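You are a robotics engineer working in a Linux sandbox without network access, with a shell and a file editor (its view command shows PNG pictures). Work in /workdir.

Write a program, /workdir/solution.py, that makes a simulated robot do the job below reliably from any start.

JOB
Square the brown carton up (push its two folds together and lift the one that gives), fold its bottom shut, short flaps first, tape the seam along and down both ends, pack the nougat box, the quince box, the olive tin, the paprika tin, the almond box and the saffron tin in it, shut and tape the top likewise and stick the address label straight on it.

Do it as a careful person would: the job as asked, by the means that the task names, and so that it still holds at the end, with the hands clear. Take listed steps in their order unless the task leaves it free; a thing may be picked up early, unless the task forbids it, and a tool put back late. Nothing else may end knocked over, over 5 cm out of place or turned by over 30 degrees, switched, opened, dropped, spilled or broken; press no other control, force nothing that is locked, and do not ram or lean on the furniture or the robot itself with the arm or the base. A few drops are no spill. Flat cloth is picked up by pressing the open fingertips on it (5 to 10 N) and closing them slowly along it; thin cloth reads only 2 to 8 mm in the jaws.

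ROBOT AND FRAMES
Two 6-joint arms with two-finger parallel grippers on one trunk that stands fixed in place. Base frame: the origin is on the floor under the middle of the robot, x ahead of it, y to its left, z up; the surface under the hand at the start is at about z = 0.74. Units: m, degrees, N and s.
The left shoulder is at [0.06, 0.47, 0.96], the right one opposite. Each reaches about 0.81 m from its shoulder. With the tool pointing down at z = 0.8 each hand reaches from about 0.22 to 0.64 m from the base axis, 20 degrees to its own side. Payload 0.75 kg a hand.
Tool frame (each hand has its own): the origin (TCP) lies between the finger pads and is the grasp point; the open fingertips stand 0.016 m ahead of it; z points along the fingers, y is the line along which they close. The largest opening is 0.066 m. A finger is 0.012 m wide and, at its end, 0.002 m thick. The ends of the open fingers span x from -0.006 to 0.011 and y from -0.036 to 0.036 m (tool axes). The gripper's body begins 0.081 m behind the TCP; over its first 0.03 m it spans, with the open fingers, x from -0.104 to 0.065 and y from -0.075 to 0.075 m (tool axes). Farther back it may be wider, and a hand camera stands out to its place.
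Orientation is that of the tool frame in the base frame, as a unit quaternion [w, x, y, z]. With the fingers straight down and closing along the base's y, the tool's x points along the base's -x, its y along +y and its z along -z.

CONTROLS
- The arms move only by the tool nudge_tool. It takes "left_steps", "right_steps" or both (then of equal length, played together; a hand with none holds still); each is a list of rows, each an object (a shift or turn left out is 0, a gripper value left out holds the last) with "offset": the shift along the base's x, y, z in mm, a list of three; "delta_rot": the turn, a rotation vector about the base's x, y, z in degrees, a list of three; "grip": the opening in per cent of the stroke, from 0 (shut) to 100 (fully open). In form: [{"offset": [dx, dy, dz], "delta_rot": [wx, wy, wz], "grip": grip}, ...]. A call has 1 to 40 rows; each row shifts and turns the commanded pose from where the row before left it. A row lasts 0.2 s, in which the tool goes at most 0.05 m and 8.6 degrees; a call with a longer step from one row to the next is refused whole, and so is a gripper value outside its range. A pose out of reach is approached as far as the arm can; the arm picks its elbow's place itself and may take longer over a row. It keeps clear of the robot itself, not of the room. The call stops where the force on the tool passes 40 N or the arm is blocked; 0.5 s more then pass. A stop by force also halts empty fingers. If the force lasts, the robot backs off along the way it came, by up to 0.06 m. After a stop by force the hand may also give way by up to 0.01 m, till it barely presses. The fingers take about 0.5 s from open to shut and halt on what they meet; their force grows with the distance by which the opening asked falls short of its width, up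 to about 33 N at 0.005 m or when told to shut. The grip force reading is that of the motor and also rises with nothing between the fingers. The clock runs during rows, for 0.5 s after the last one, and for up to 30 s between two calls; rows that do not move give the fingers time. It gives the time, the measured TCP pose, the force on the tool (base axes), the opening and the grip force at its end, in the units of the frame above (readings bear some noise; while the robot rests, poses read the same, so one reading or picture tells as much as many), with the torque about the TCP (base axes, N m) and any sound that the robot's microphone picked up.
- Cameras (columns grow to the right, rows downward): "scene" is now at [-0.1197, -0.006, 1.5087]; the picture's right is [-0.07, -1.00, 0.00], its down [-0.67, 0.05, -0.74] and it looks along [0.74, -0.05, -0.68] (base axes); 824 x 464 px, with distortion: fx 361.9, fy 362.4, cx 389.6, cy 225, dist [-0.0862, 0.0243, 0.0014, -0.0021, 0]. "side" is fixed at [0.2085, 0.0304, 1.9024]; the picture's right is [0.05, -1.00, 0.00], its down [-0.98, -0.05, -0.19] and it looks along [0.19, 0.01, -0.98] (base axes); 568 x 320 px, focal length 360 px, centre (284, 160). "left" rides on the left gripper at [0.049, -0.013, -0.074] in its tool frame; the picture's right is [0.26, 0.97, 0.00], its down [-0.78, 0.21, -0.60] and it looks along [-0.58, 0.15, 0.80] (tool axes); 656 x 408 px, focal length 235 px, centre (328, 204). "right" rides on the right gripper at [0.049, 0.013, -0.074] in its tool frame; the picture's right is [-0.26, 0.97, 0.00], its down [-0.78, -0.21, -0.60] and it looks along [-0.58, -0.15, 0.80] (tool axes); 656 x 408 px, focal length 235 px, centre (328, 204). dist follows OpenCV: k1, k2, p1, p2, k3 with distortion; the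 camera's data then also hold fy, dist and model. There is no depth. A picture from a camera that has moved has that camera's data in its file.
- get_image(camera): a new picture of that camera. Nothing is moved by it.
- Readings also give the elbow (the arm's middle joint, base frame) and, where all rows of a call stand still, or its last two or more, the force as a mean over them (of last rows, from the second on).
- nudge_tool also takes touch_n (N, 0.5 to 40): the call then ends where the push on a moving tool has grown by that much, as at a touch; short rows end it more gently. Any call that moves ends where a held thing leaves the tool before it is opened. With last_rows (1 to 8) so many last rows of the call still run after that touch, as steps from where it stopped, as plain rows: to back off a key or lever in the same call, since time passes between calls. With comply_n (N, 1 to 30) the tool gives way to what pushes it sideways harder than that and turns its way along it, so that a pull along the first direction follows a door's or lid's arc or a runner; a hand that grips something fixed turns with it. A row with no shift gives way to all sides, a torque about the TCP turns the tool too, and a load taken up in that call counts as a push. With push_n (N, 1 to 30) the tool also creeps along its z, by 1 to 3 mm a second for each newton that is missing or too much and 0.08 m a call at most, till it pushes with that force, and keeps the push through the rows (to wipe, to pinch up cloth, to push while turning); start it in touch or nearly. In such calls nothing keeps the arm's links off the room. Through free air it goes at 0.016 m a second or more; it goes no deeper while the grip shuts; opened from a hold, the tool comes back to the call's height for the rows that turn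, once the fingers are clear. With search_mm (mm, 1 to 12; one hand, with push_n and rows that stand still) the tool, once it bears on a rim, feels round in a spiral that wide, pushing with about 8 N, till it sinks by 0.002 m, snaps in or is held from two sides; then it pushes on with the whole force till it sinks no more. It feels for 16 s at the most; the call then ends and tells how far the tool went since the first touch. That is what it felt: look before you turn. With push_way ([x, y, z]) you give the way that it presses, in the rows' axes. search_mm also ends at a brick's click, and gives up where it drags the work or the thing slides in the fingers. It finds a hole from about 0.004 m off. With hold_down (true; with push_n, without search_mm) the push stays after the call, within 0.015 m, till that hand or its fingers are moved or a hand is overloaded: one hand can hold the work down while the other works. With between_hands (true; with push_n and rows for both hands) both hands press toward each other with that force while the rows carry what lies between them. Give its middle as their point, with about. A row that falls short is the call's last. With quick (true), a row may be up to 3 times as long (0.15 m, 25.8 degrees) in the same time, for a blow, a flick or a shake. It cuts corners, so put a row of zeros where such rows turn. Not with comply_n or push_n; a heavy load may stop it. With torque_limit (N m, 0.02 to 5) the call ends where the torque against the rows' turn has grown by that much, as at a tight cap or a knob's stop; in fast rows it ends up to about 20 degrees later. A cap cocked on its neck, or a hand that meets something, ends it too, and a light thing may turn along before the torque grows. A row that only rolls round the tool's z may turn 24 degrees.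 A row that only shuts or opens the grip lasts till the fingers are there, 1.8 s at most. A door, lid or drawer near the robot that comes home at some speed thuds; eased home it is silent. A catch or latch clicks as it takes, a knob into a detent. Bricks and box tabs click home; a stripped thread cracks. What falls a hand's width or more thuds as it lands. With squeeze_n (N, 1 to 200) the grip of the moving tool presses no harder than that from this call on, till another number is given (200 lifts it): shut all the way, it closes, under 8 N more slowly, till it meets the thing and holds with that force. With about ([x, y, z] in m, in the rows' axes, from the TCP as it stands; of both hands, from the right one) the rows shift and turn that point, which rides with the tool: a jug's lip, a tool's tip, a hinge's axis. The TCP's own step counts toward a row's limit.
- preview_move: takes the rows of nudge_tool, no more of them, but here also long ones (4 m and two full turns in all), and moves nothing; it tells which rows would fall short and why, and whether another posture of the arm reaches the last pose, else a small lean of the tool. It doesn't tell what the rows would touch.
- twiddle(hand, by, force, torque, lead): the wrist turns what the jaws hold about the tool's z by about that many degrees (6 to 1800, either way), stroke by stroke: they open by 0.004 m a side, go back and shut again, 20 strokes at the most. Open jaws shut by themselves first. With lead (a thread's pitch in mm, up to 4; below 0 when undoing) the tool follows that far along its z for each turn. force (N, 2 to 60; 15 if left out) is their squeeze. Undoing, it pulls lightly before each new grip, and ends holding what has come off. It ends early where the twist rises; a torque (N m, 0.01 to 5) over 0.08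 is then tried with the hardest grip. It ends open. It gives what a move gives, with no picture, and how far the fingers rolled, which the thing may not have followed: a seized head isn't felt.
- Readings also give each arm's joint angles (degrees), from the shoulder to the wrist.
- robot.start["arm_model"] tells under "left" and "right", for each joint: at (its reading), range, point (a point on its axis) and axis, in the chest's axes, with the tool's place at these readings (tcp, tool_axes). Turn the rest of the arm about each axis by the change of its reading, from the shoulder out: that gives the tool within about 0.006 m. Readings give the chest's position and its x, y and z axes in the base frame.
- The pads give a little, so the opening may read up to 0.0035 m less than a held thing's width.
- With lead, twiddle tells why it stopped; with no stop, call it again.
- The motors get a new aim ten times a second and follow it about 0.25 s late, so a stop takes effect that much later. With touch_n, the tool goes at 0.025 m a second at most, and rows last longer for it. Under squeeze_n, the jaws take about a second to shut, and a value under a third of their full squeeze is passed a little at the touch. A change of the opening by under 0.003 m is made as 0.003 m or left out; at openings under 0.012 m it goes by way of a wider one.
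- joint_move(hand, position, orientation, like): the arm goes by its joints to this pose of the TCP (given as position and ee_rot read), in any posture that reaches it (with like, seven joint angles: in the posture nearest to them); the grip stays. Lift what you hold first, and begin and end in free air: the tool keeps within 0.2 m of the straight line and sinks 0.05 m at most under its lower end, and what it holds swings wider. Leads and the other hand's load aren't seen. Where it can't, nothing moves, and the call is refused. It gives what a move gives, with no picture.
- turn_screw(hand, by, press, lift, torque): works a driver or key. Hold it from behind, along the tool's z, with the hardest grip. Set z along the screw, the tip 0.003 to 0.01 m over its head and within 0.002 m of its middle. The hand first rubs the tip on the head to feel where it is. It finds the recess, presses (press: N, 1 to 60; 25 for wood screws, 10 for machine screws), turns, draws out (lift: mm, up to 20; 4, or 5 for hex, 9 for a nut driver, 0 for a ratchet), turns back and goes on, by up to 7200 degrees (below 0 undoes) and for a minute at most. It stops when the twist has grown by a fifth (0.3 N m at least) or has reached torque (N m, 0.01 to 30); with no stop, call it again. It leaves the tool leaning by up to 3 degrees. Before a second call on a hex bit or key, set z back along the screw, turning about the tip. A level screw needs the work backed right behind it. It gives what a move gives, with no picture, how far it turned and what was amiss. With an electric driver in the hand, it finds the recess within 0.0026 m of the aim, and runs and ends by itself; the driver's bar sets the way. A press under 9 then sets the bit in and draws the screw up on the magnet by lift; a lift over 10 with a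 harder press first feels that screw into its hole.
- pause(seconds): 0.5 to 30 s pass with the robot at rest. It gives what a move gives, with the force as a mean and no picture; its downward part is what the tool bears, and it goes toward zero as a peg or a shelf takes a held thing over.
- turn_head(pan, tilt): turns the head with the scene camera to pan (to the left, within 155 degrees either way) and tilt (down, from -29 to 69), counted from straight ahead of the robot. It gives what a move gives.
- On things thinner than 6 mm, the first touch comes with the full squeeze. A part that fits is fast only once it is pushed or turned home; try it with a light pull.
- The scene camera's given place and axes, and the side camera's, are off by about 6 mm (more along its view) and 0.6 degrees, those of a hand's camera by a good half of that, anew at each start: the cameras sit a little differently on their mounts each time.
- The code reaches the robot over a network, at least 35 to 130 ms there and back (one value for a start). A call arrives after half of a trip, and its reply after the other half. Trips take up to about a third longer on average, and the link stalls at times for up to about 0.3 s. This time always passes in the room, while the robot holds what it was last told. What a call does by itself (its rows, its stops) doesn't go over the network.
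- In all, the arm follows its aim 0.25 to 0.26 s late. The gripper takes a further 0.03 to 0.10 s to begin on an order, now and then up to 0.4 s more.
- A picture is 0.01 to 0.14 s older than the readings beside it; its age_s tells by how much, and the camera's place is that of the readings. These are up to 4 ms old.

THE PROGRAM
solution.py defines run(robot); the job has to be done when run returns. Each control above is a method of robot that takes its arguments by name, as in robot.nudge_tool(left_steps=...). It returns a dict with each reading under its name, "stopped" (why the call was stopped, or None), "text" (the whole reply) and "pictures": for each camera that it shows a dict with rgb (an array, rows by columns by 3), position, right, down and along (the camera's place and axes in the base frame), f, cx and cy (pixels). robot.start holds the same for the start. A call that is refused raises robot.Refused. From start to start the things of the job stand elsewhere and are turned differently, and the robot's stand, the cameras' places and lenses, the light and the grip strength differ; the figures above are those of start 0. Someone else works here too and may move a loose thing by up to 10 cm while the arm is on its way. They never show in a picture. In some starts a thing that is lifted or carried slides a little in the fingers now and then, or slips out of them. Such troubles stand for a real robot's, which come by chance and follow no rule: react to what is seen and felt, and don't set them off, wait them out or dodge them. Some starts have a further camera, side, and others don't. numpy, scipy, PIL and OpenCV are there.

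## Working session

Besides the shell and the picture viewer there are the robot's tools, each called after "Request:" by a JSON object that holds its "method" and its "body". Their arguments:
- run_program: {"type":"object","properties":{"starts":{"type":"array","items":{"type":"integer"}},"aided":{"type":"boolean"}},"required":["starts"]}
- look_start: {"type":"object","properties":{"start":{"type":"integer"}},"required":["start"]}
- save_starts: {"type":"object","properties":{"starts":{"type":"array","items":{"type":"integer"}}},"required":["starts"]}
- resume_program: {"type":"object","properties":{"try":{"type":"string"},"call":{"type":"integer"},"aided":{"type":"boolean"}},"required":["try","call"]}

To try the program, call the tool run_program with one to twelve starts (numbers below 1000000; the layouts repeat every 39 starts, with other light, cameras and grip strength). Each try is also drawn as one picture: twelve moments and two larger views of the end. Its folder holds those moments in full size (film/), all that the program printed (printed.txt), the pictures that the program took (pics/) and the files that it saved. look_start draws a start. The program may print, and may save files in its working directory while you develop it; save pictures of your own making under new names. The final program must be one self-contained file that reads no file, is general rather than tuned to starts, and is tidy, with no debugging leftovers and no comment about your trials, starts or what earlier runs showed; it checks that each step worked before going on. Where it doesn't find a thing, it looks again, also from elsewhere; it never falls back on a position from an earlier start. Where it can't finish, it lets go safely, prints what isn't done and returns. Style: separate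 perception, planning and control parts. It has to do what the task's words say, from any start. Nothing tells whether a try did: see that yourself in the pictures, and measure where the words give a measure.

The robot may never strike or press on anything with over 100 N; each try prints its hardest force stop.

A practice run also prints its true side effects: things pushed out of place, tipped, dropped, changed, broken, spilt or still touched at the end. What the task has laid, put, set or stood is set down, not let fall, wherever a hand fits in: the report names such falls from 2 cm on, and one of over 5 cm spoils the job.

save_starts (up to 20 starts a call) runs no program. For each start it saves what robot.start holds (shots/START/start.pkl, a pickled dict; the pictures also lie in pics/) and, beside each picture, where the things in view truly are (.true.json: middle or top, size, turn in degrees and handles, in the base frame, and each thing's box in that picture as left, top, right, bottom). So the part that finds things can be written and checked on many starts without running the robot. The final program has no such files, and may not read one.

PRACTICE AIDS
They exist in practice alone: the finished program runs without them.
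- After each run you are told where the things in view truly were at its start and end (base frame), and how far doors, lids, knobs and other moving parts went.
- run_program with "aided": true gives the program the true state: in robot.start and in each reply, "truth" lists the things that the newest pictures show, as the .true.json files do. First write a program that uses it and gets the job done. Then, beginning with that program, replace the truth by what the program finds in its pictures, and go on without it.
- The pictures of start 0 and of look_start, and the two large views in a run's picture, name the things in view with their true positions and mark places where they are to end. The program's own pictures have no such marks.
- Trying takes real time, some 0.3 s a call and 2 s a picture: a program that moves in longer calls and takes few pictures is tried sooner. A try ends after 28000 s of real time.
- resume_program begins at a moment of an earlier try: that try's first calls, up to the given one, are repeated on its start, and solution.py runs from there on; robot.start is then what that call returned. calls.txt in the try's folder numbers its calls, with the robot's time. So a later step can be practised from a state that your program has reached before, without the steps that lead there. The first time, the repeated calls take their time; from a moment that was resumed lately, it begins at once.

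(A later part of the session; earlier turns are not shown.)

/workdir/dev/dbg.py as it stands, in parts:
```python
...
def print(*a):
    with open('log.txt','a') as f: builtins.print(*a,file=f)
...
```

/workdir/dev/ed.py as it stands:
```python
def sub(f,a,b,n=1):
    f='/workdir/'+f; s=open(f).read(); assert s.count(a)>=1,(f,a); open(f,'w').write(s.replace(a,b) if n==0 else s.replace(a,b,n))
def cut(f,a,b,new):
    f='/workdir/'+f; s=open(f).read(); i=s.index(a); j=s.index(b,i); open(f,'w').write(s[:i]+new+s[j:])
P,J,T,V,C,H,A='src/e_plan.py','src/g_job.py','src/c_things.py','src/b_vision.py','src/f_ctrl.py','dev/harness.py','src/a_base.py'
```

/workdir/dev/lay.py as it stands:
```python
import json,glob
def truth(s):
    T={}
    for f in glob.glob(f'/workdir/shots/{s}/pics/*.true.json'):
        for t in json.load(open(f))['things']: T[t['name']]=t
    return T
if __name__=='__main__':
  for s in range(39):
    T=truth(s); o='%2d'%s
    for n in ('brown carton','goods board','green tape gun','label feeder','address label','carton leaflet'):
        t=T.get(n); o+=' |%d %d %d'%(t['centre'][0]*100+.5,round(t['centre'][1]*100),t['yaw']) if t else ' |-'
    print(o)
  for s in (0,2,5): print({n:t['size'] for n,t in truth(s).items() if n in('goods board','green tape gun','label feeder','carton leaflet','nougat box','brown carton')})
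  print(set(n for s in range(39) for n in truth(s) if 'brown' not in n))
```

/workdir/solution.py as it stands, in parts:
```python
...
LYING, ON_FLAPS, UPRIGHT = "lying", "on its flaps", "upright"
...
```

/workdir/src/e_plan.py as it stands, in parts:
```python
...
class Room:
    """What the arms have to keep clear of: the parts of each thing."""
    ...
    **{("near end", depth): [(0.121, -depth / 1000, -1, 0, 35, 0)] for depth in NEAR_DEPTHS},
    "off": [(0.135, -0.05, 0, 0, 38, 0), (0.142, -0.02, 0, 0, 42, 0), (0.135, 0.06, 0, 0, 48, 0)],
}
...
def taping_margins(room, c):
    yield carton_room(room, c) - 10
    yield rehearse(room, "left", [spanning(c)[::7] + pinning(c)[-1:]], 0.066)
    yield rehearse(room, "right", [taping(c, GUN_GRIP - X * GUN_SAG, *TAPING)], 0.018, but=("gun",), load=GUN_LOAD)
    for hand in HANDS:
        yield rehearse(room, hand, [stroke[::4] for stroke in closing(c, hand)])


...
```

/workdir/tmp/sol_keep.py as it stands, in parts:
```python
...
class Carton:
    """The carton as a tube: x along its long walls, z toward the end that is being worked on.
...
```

View /workdir/tmp/a.png

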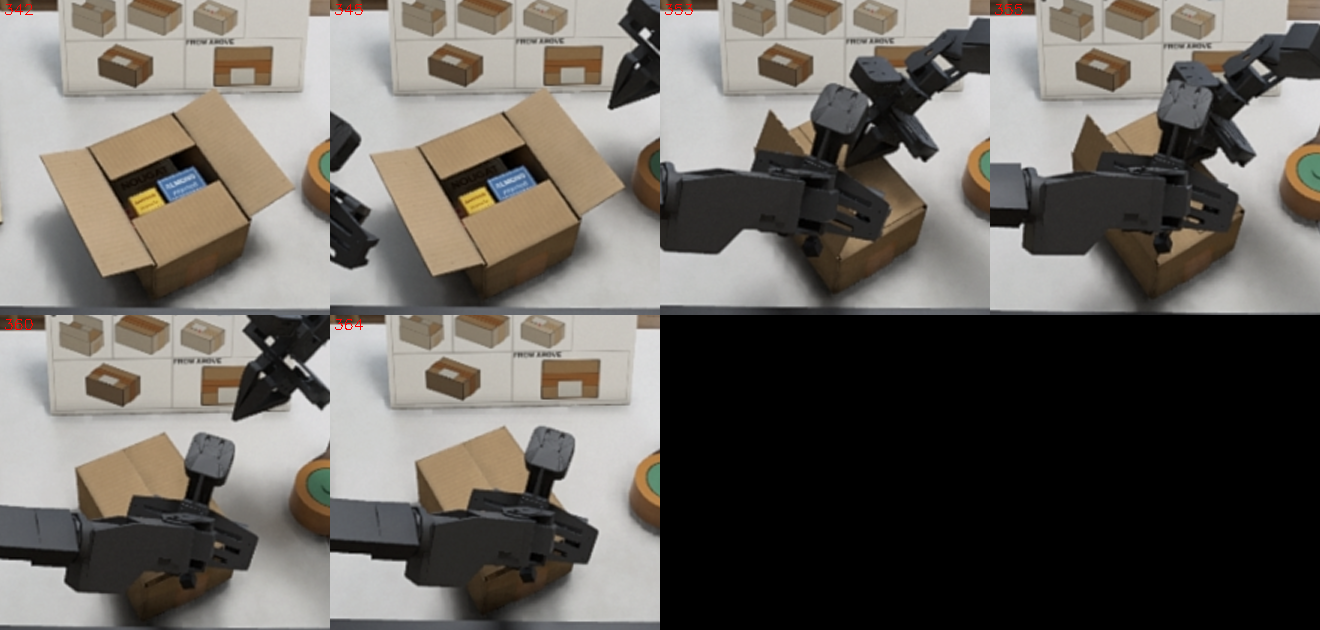

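```bash
cd /workdir && export PYTHONPATH=dev:tmp:$PYTHONPATH OMP_NUM_THREADS=1 && cat > tmp/e.py <<'E'
from ed import *
sub(P,'''"off": [(0.135, -0.05, 0, 0, 38, 0), (0.142, -0.02, 0, 0, 42, 0), (0.135, 0.06, 0, 0, 48, 0)],''',
'''"off": [(0.135, -0.05, 0, 0, 38, 0), (0.142, -0.02, 0, 0, 42, -3), (0.14, 0.02, 0, 0, 45, -8), (0.135, 0.06, 0, 0, 48, -10)],''')
E
python3 tmp/e.py; cat > tmp/r2.py <<'E'
from vz import *
room=Room(); room.things.pop('leaflet')
for stance in (UPRIGHT,ON_FLAPS):
  print(stance)
  for y in (-.09,-.06,-.03,0,.03):
    print('y',y,end='  ')
    for yaw in (22,28,33,39,46):
        print('yaw',yaw,'%-24s'%' '.join('%3d'%min(list(taping_margins(room,Carton(x,y,yaw,90,stance)))) for x in (.355,.37,.385,.40,.415,.43)),end='|')
    print()
E
python3 tmp/r2.py; cat tmp/pl.py; cat dev/dry.py
```

```text
upright
y -0.09  yaw 22 -31 -13   2   8   9   9 |yaw 28 -99   6   7   9  12   9 |yaw 33 -99   6   9  11  10  -1 |yaw 39   8  10  10   7  -2 -99 |yaw 46  -6 -15 -99 -99 -99 -99 |
y -0.06  yaw 22 -29 -17  -5   4   7   6 |yaw 28   3  11  12  13   6  -7 |yaw 33   8  10  12   6  -6 -99 |yaw 39  10  13   5 -10 -99 -99 |yaw 46  11   1 -99 -99 -99 -99 |
y -0.03  yaw 22 -29 -19  -9   0   4 -13 |yaw 28   3  10  11   1 -99 -99 |yaw 33  10  11   1 -99 -99 -99 |yaw 39   8  -1 -99 -99 -99 -99 |yaw 46  -9 -99 -99 -99 -99 -99 |
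y 0  yaw 22 -30 -21 -13  -5 -99 -99 |yaw 28   1   5  -8 -99 -99 -99 |yaw 33   4 -11 -99 -99 -99 -99 |yaw 39 -99 -99 -99 -99 -99 -99 |yaw 46 -99 -99 -99 -99 -99 -99 |
y 0.03  yaw 22 -31 -23 -99 -99 -99 -99 |yaw 28  -5 -99 -99 -99 -99 -99 |yaw 33 -99 -99 -99 -99 -99 -99 |yaw 39 -99 -99 -99 -99 -99 -99 |yaw 46 -99 -99 -99 -99 -99 -99 |
on its flaps
y -0.09  yaw 22 -91  -8  -6   0   5   1 |yaw 28   5  12  14  10   0 -99 |yaw 33  12  13  11   0 -99 -99 |yaw 39   7   5   0 -99 -99 -99 |yaw 46 -99 -99 -99 -99 -99 -99 |
y -0.06  yaw 22 -96 -99  -6  -2  -1 -99 |yaw 28  -1   5   7  -5 -99 -99 |yaw 33  15   7  -4 -99 -99 -99 |yaw 39   5  -8 -99 -99 -99 -99 |yaw 46 -99 -99 -99 -99 -99 -99 |
y -0.03  yaw 22 -99 -99  -9 -10 -99 -99 |yaw 28  -2   1 -99 -99 -99 -99 |yaw 33   0 -99 -99 -99 -99 -99 |yaw 39 -99 -99 -99 -99 -99 -99 |yaw 46 -99 -99 -99 -99 -99 -99 |
y 0  yaw 22 -99  -7 -99 -99 -99 -99 |yaw 28  -9 -99 -99 -99 -99 -99 |yaw 33 -99 -99 -99 -99 -99 -99 |yaw 39 -99 -99 -99 -99 -99 -99 |yaw 46 -99 -99 -99 -99 -99 -99 |
y 0.03  yaw 22 -99 -99 -99 -99 -99 -99 |yaw 28 -99 -99 -99 -99 -99 -99 |yaw 33 -99 -99 -99 -99 -99 -99 |yaw 39 -99 -99 -99 -99 -99 -99 |yaw 46 -99 -99 -99 -99 -99 -99 |
from vz import *
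from multiprocessing import Pool
R=rooms()
import builtins
def bp(places,cost,margins,enough=12):
    p=best_place0(places,cost,margins,enough); LAST[:]=[np.round(list(margins(p))).astype(int).tolist()]; return p
best_place0=best_place; LAST=[]
import vz; vz.best_place=bp
def one(s):
    room,c,g=R[s]; o='%2d %s'%(s,(c.numbers[:3]*(100,100,1)).round().astype(int))
    t=time.process_time(); p=squaring_place(room,c); o+=' sq %s %s %.0fs'%('-' if p is c else (p.numbers[:3]*(100,100,1)).round().astype(int),LAST[0],time.process_time()-t)
    ly=Carton(*(p.middle+p.u*.0)[:2],p.yaw,90,LYING)
    t=time.process_time(); p=standing_place(room,ly); o+=' st %s %s %.0fs'%((p.numbers[:3]*(100,100,1)).round().astype(int),LAST[0],time.process_time()-t)
    t=time.process_time(); p=bottom_station(room); o+=' bo %s %s %.0fs'%((p.numbers[:3]*(100,100,1)).round().astype(int),LAST[0],time.process_time()-t)
    t=time.process_time(); p=top_station(room,p); o+=' to %s %s %.0fs'%((p.numbers[:3]*(100,100,1)).round().astype(int),LAST[0],time.process_time()-t)
    return o
if __name__=='__main__':
    for o in Pool().imap(one,[int(a) for a in sys.argv[1:]] or range(39)): print(o,flush=True)
"""kinematic dry run of the whole job without vision: dry.py STARTS"""
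from vz import *
import vz,traceback
from multiprocessing import Pool
class Refused(Exception): pass
class Rb:
    Refused=Refused
    def __init__(s,n):
        s.start=st=pickle.load(open(f'/workdir/shots/{n}/start.pkl','rb')); s.t=0; s.w={h:.066 for h in HANDS}; s.n=0; s.job=None; s.worst={}
        s.q={h:np.delete(st[h+'_joint angles'],2) for h in HANDS}; s.P={h:forward(h,s.q[h]) for h in HANDS}
    def reply(s):
        r={'stopped':None,'time_s':s.t}; s.n+=1
        for h,q in s.q.items():
            P=forward(h,q); r|={h+'_position':P.p,h+'_ee_rot':np.roll(Rotation.from_matrix(P.R).as_quat(),1),h+'_joint angles':np.insert(q,2,0),h+'_ft_force':[0,0,0],h+'_ft_torque':[0,0,0],h+'_gripper_width':s.w[h]}
        return r
    def nudge_tool(s,left_steps=None,right_steps=None,**k):
        f=sys._getframe(1); names=[]
        while f: names.append(f.f_code.co_name); f=f.f_back
        step=[n for n in names if hasattr(Job,n) and not hasattr(Worker,n)][:1]+['go']*('go_to' in names)
        if left_steps and right_steps: assert len(left_steps)==len(right_steps)
        for i in range(len(left_steps or right_steps)):
            for h,rows in (('left',left_steps),('right',right_steps)):
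                if not rows: continue
                r=rows[i]; d=np.array(r.get('offset',[0,0,0]))/1000; w=np.array(r.get('delta_rot',[0,0,0.])); assert norm(d)<=.05 and norm(w)<=8.6 and len(rows)<=40
                s.P[h]=Pose(s.P[h].p+d,from_rotvec(w)@s.P[h].R); q=inverse(h,s.P[h],s.q[h])
                if q is not None: s.q[h]=q
                if 'grip' in r: s.w[h]=max(r['grip']*.00066,{'take_gun':.022,'pack':s.job.wide}.get(step[0],0) if r['grip']==0 else 0)
            B={h:arm_balls(h,s.q[h]+s.job.arms[h].sag(s.q[h]),s.w[h],s.job.loads[h]) for h in HANDS}
            G={'arms':between(*B.values()).min()}
            for h,rows in (('left',left_steps),('right',right_steps)):
                if rows: G|={h[0]+'-'+n:min((p.distance(B[h][(0 if 'go' in step else 16):,:3])-B[h][(0 if 'go' in step else 16):,3]).min() for p in P) for n,P in s.job.room.things.items()}
            for n,g in G.items():
                if g<s.worst.get((*step,n),-.004): s.worst[(*step,n)]=g
        s.t+=.6+.2*len(left_steps or right_steps); return s.reply()
    def joint_move(s,hand,position,orientation,like):
        s.q[hand]=np.delete(like,2); s.P[hand]=forward(hand,s.q[hand]); s.t+=3; return s.reply()
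    def pause(s,seconds): s.t+=seconds; return s.reply()
class Dry(Job):
    wide=0
    def survey(s):
        s.room,c,g=s.given; s.note_carton(c.moved((*c.numbers[:2],c.yaw-180*(c.yaw>90)))); T=truth(s.n); t=T.get('green tape gun')
        s.note_gun(lying_gun((*t['centre'][:2],t['yaw'])) if t else g); s.gun_home=s.gun; s.grip=GUN_GRIP; s.label=s.room.things['feeder'][0]; s.goods={n:s.room.things[n][0] for n in GOODS}; s.park(*HANDS)
    def look(s,*a,**k): pass
    def see_carton(s,*a,**k): return 0
    def see_carton(s,flaps=None,*a,**k):
        if flaps and set(flaps)=={FAR,NEAR}: s.note_carton(s.carton.with_flaps({FAR:85,NEAR:85}))
        return 0
    see_lying_carton=see_gun=see_gun_in_hand=lambda s,*a:0
    def press_on(s,leg,way): s.roll(leg,.01); return .01
    def see_goods(s,n): s.wide=2*s.goods[n].half[1]; return 0
    def see_gun_closely(s): s.look_closely('right',s.gun@GUN_BALLS[:,:3],.22)
    def see_feeder(s): s.look_closely('right',s.label.pose.p,.2)
exec(open('/workdir/dev/dry_extra.py').read())
def one(n):
    r=Rb(n); j=r.job=Dry(r); j.n=n; j.given=rooms()[n]; t0=time.process_time(); o=''
    try:
        for name,f in j.steps(): f()
    except Failure as e: o=f'FAIL {name} {[f.name for f in traceback.extract_tb(e.__traceback__)][2:5]}: {e}'
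    return '%d: t%d n%d cpu%d %s '%(n,r.t,r.n,time.process_time()-t0,o)+'; '.join(' '.join(k)+' %d'%(g*1000) for k,g in r.worst.items() if g<LIM and k not in SKIP)
LIM=-.004; SKIP=[]
if __name__=='__main__':
    A=[int(a) for a in sys.argv[1:]] or range(39)
    if len(A)>1: SKIP=list(eval(open('/workdir/tmp/skip.txt').read()))
    for o in (Pool().imap(one,A) if len(A)>1 else map(one,A)): print(o,flush=True)
```

```bash
cd /workdir && export PYTHONPATH=dev:tmp:$PYTHONPATH OMP_NUM_THREADS=1 && cat > tmp/r2.py <<'E'
from vz import *
room=Room(); room.things.pop('leaflet')
for stance in (UPRIGHT,ON_FLAPS):
 for k,nm in ((1,'span'),(2,'tape'),(3,'closeL'),(4,'closeR')):
  print(stance,nm)
  for y in (-.09,-.06,-.03,0):
    print('y%5.2f'%y,end=' ')
    for yaw in (28,33,39,46):
        print('%-24s'%' '.join('%3d'%list(taping_margins(room,Carton(x,y,yaw,90,stance)))[k] for x in (.355,.37,.385,.40,.415,.43)),end='|')
    print()
E
python3 tmp/r2.py; python3 tmp/pl.py | cut -d' ' -f1-200 | sed 's/ sq .* bo / bo /'
```

```text
upright span
y-0.09  20  19  18  17  16  16 | 18  17  16  15  14  12 | 12  11  10   7   3   0 | -6 -15 -99 -99 -99 -99 |
y-0.06  17  16  15  14  13  12 | 23  22  21  20  19  18 | 20  19  19  18  16  15 | 14  13  12  11   9   5 |
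y-0.03  15  14  13  12  11  10 | 20  19  18  17  16  15 | 26  26  25  23  23  22 | 22  21  20  19  18  17 |
y 0.00  13  12  11   9   8   7 | 19  17  16  15  14  13 | 25  23  22  21  20  19 | 28  27  26  25  24  23 |
upright tape
y-0.09 -99   6   7   9  12   9 |-99   6   9  11  10  -1 |  8  10  13   9  -2 -99 | 15  15   7  -5 -99 -99 |
y-0.06   3  11  12  14   6  -7 |  8  10  12   6  -6 -99 | 10  13   5 -10 -99 -99 | 11   1 -99 -99 -99 -99 |
y-0.03   3  10  11   1 -99 -99 | 10  11   1 -99 -99 -99 |  8  -1 -99 -99 -99 -99 | -9 -99 -99 -99 -99 -99 |
y 0.00   1   5  -8 -99 -99 -99 |  4 -11 -99 -99 -99 -99 |-99 -99 -99 -99 -99 -99 |-99 -99 -99 -99 -99 -99 |
upright closeL
y-0.09  18  17  16  16  15  15 | 24  23  22  21  20  20 | 17  16  16  15  27  26 | 24  23  23  22  22  21 |
y-0.06  15  14  13  13  12  11 | 21  20  19  18  17  16 | 27  26  25  24  24  23 | 21  20  19  19  18  18 |
y-0.03  13  12  11  10   9   8 | 18  17  16  15  14  13 | 24  23  22  21  21  20 | 18  17  16  16  15  27 |
y 0.00  10   9   8   7   6   5 | 15  14  13  12  11  11 | 22  20  19  18  18  17 | 16  15  27  26  25  24 |
upright closeR
y-0.09  40  38  36  34  32  29 | 38  36  34  32  29  26 | 34  32  29  27  19  29 | 26  24  18  28  21  31 |
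y-0.06  38  36  34  32  29  27 | 35  33  31  29  26  22 | 32  30  28  22  29  25 | 26  20  30  23  16  28 |
y-0.03  35  33  31  29  26  24 | 32  30  28  26  23  16 | 29  27  23  15  26  20 | 20  29  25  17  28  24 |
y 0.00  32  30  28  25  23  20 | 29  27  25  22  17  24 | 26  23  16  25  21  27 | 28  25  18  27  24  17 |
on its flaps span
y-0.09  26  25  24  22  20  17 | 20  18  16  14  11   7 |  7   5   2  -2  -8 -99 |-99 -99 -99 -99 -99 -99 |
y-0.06  23  22  21  20  19  19 | 28  27  26  25  25  24 | 25  24  22  20  17  14 | 12  10   7   4   0  -5 |
y-0.03  20  19  18  17  16  16 | 26  24  23  22  22  21 | 32  31  30  29  28  27 | 26  26  25  23  21  18 |
y 0.00  18  17  15  14  13  13 | 23  22  21  20  19  18 | 30  29  27  26  25  24 | 33  32  32  31  30  28 |
on its flaps tape
y-0.09   5  12  14  10   0 -99 | 12  13  11   0 -99 -99 | 14  10   0 -99 -99 -99 |  7  -4 -99 -99 -99 -99 |
y-0.06  -1   5   7  -5 -99 -99 | 15   7  -4 -99 -99 -99 |  5  -8 -99 -99 -99 -99 |-99 -99 -99 -99 -99 -99 |
y-0.03  -2   1 -99 -99 -99 -99 |  0 -99 -99 -99 -99 -99 |-99 -99 -99 -99 -99 -99 |-99 -99 -99 -99 -99 -99 |
y 0.00  -9 -99 -99 -99 -99 -99 |-99 -99 -99 -99 -99 -99 |-99 -99 -99 -99 -99 -99 |-99 -99 -99 -99 -99 -99 |
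on its flaps closeL
y-0.09  15  15  15  15  15  16 | 19  18  18  18  18  15 | 15  15  15  15  15  16 | 20  20  19  19  20  20 |
y-0.06  22  21  21  20  20  20 | 15  15  15  15  15  15 | 21  20  19  19  19  19 | 16  16  16  16  16  16 |
y-0.03  19  18  18  17  17  17 | 24  23  22  22  21  21 | 18  17  16  16  16  15 | 24  24  23  22  22  21 |
y 0.00  16  15  15  14  14  13 | 21  20  19  19  18  18 | 15  26  25  25  24  23 | 22  21  20  19  18  18 |
on its flaps closeR
y-0.09  36  35  33  31  29  26 | 31  30  28  26  22  32 | 25  23  21  15  26  19 | 17  27  24  17  29  22 |
y-0.06  38  36  34  33  29  22 | 33  31  29  25  17  28 | 26  24  17  28  21  33 | 15  26  19  31  25  18 |
y-0.03  39  37  36  30  24  17 | 34  32  26  19  30  23 | 25  18  29  23  16  28 | 27  20  32  26  19  11 |
y 0.00  38  35  31  25  18  29 | 32  26  20  30  24  17 | 18  30  24  16  29  23 | 20  32  26  20  12   1 |
 0 [ 43   1 -74] bo [36 -6 33] [40, 29, 15, 16, 33] 0s to [36  1 28] [-3, 14, 34, 13, 0, 10, 32, 30, 8, 29, 32, 18, 24, 5] 4s
 1 [  44   -1 -118] bo [36 -6 33] [40, 29, 15, 16, 33] 0s to [37 -2 28] [-3, 15, 43, 13, 10, 9, 33, 24, 11, 25, 32, 18, 23, 15] 3s
 2 [ 41  -6 -89] bo [36 -6 33] [40, 29, 15, 16, 33] 0s to [37 -5 33] [-9, 17, 30, 21, 13, 16, 30, 22, 13, 19, 32, 5, 15, 20] 3s
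 3 [  31   -8 -119] bo [36 -6 33] [40, 29, 15, 16, 33] 0s to [37 -3 28] [-3, 20, 43, 14, 10, 10, 34, 18, 12, 23, 34, 14, 21, 15] 3s
 4 [ 47 -11 -86] bo [36 -6 33] [34, 29, 15, 16, 33] 0s to [38 -3 28] [-3, 18, 10, 13, 12, 8, 31, 12, 13, 23, 32, 8, 18, 24] 3s
 5 [  41   -6 -105] bo [36 -6 33] [40, 29, 15, 16, 33] 0s to [37 -3 28] [-3, 20, 34, 14, 10, 10, 34, 18, 12, 23, 34, 14, 21, 15] 3s
 6 [  41   -8 -123] bo [36 -6 33] [40, 29, 15, 16, 33] 0s to [37 -3 28] [-3, 20, 43, 14, 10, 10, 34, 18, 12, 23, 34, 14, 21, 15] 3s
 7 [ 47  -3 -87] bo [36 -6 33] [40, 29, 15, 16, 33] 0s to [37 -3 28] [-3, 20, 43, 14, 10, 10, 34, 18, 12, 23, 34, 14, 21, 15] 3s
 8 [43  3 -9] bo [36 -6 33] [40, 29, 15, 16, 33] 0s to [37 -3 28] [-3, 20, 43, 14, 10, 10, 34, 18, 12, 23, 34, 14, 21, 15] 3s
 9 [ 44   2 -92] bo [36 -6 33] [40, 29, 15, 16, 33] 0s to [37 -2 28] [-3, 10, 43, 13, 10, 9, 33, 24, 11, 25, 32, 18, 23, 15] 3s
10 [ 47  -6 -94] bo [36 -6 33] [40, 29, 15, 16, 33] 0s to [37 -3 28] [-3, 9, 43, 14, 10, 10, 34, 18, 12, 23, 34, 14, 21, 15] 3s
11 [ 46   1 -80] bo [36 -6 33] [40, 29, 15, 16, 33] 0s to [36  1 28] [-3, 14, 34, 13, 0, 10, 32, 30, 8, 29, 32, 18, 24, 5] 4s
12 [  42   -2 -123] bo [36 -6 33] [40, 29, 15, 16, 33] 0s to [37 -2 28] [-3, 19, 43, 13, 10, 9, 33, 24, 11, 25, 32, 18, 23, 15] 3s
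13 [ 44  -8 -76] bo [36 -6 33] [40, 29, 15, 16, 33] 0s to [37 -3 28] [-3, 20, 43, 14, 10, 10, 34, 18, 12, 23, 34, 14, 21, 15] 3s
14 [ 44   0 -98] bo [36 -6 33] [40, 29, 15, 16, 33] 0s to [37 -3 28] [-3, 20, 43, 14, 10, 10, 34, 18, 12, 23, 34, 14, 21, 15] 3s
15 [ 41  11 -70] bo [36 -5 33] [5, 27, 9, 26, 34] 1s to [37 -3 28] [-3, -25, 19, 14, 10, 10, 34, 18, 12, 23, 19, 14, 21, 15] 4s
16 [  44    7 -104] bo [36 -6 33] [39, 29, 15, 16, 33] 0s to [37 -3 28] [-3, -21, 43, 14, 10, 10, 34, 18, 12, 23, 26, 14, 21, 15] 4s
17 [ 40   0 -91] bo [36 -6 33] [40, 29, 15, 16, 33] 0s to [36  1 28] [-3, 9, 34, 13, 0, 10, 32, 30, 8, 29, 32, 18, 24, 5] 3s
18 [  44   -9 -111] bo [36 -6 33] [40, 29, 15, 16, 33] 0s to [37 -3 28] [-3, 20, 43, 14, 10, 10, 34, 18, 12, 23, 34, 14, 21, 15] 3s
19 [ 46   1 -95] bo [36 -6 33] [40, 29, 15, 16, 33] 0s to [37  0 28] [-3, 13, 43, 13, 5, 8, 31, 29, 10, 27, 31, 18, 24, 15] 4s
20 [ 41  10 104] bo [36 -6 33] [40, 29, 15, 16, 33] 0s to [37  0 28] [-3, 17, 43, 13, 5, 8, 31, 29, 10, 27, 31, 18, 24, 15] 4s
21 [ 44  -4 -81] bo [36 -6 33] [40, 29, 15, 16, 33] 0s to [37 -3 28] [-3, 15, 43, 14, 10, 10, 34, 18, 12, 23, 34, 14, 21, 15] 3s
22 [  44    0 -108] bo [36 -6 33] [40, 29, 15, 16, 33] 0s to [37  0 28] [-3, 1, 43, 13, 5, 8, 31, 29, 10, 27, 31, 18, 24, 15] 4s
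23 [  36    0 -116] bo [36 -6 33] [40, 29, 15, 16, 33] 0s to [36  3 28] [-3, 10, 34, 13, -6, 9, 30, 29, 7, 30, 30, 18, 24, 5] 4s
24 [  44   -5 -105] bo [36 -6 33] [40, 29, 15, 16, 33] 0s to [37 -3 28] [-3, 20, 43, 14, 10, 10, 34, 18, 12, 23, 34, 14, 21, 15] 3s
25 [ 46   1 -72] bo [36 -6 33] [40, 29, 15, 16, 33] 0s to [36  1 28] [-3, 3, 34, 13, 0, 10, 32, 30, 8, 29, 32, 18, 24, 5] 4s
26 [  38   -6 -117] bo [36 -6 33] [40, 29, 15, 16, 33] 0s to [37 -3 28] [-3, 20, 43, 14, 10, 10, 34, 18, 12, 23, 34, 14, 21, 15] 3s
27 [  42    0 -115] bo [36 -6 33] [40, 29, 15, 16, 33] 0s to [37 -3 28] [-3, 12, 43, 14, 10, 10, 34, 18, 12, 23, 34, 14, 21, 15] 3s
28 [ 44  -6 -96] bo [36 -6 33] [40, 29, 15, 16, 33] 0s to [37 -3 28] [-3, 13, 43, 14, 10, 10, 34, 18, 12, 23, 34, 14, 21, 15] 3s
29 [  39    9 -120] bo [36 -6 33] [40, 29, 15, 16, 33] 0s to [36  1 28] [-3, 10, 34, 13, 0, 10, 32, 30, 8, 29, 32, 18, 24, 5] 4s
30 [ 42  -2 -87] bo [36 -6 33] [40, 29, 15, 16, 33] 0s to [37 -3 28] [-3, 17, 43, 14, 10, 10, 34, 18, 12, 23, 34, 14, 21, 15] 3s
31 [ 34  -2 -96] bo [36 -6 33] [40, 29, 15, 16, 33] 0s to [37  0 28] [-3, 16, 43, 13, 5, 8, 31, 29, 10, 27, 31, 18, 24, 15] 3s
32 [  46    0 -112] bo [36 -6 33] [40, 29, 15, 16, 33] 0s to [37 -3 28] [-3, 20, 43, 14, 10, 10, 34, 18, 12, 23, 34, 14, 21, 15] 2s
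33 [ 41  -4 -65] bo [36 -6 33] [40, 29, 15, 16, 33] 0s to [37 -3 28] [-3, 20, 43, 14, 10, 10, 34, 18, 12, 23, 34, 14, 21, 15] 3s
34 [ 46   2 -61] bo [36 -6 33] [40, 29, 15, 16, 33] 0s to [37  0 28] [-3, 1, 43, 13, 5, 8, 31, 29, 10, 27, 31, 18, 24, 15] 4s
35 [ 38  14 -76] bo [36 -5 33] [5, 27, 9, 26, 34] 1s to [36  1 28] [-3, -21, 19, 13, 0, 10, 32, 30, 8, 29, 25, 18, 24, 5] 4s
36 [ 43 -11 -87] bo [36 -6 33] [19, 29, 15, 16, 33] 0s to [37 -3 28] [-3, 11, 9, 14, 10, 10, 34, 18, 12, 23, 34, 14, 21, 15] 3s
37 [  39    1 -102] bo [36 -6 33] [40, 29, 15, 16, 33] 0s to [36  1 28] [-3, 12, 34, 13, 0, 10, 32, 30, 8, 29, 32, 18, 24, 5] 4s
38 [ 37  12 -64] bo [36 -6 33] [40, 29, 15, 16, 33] 0s to [37  0 28] [-3, 10, 43, 13, 5, 8, 31, 29, 10, 27, 31, 18, 24, 15] 3s
```

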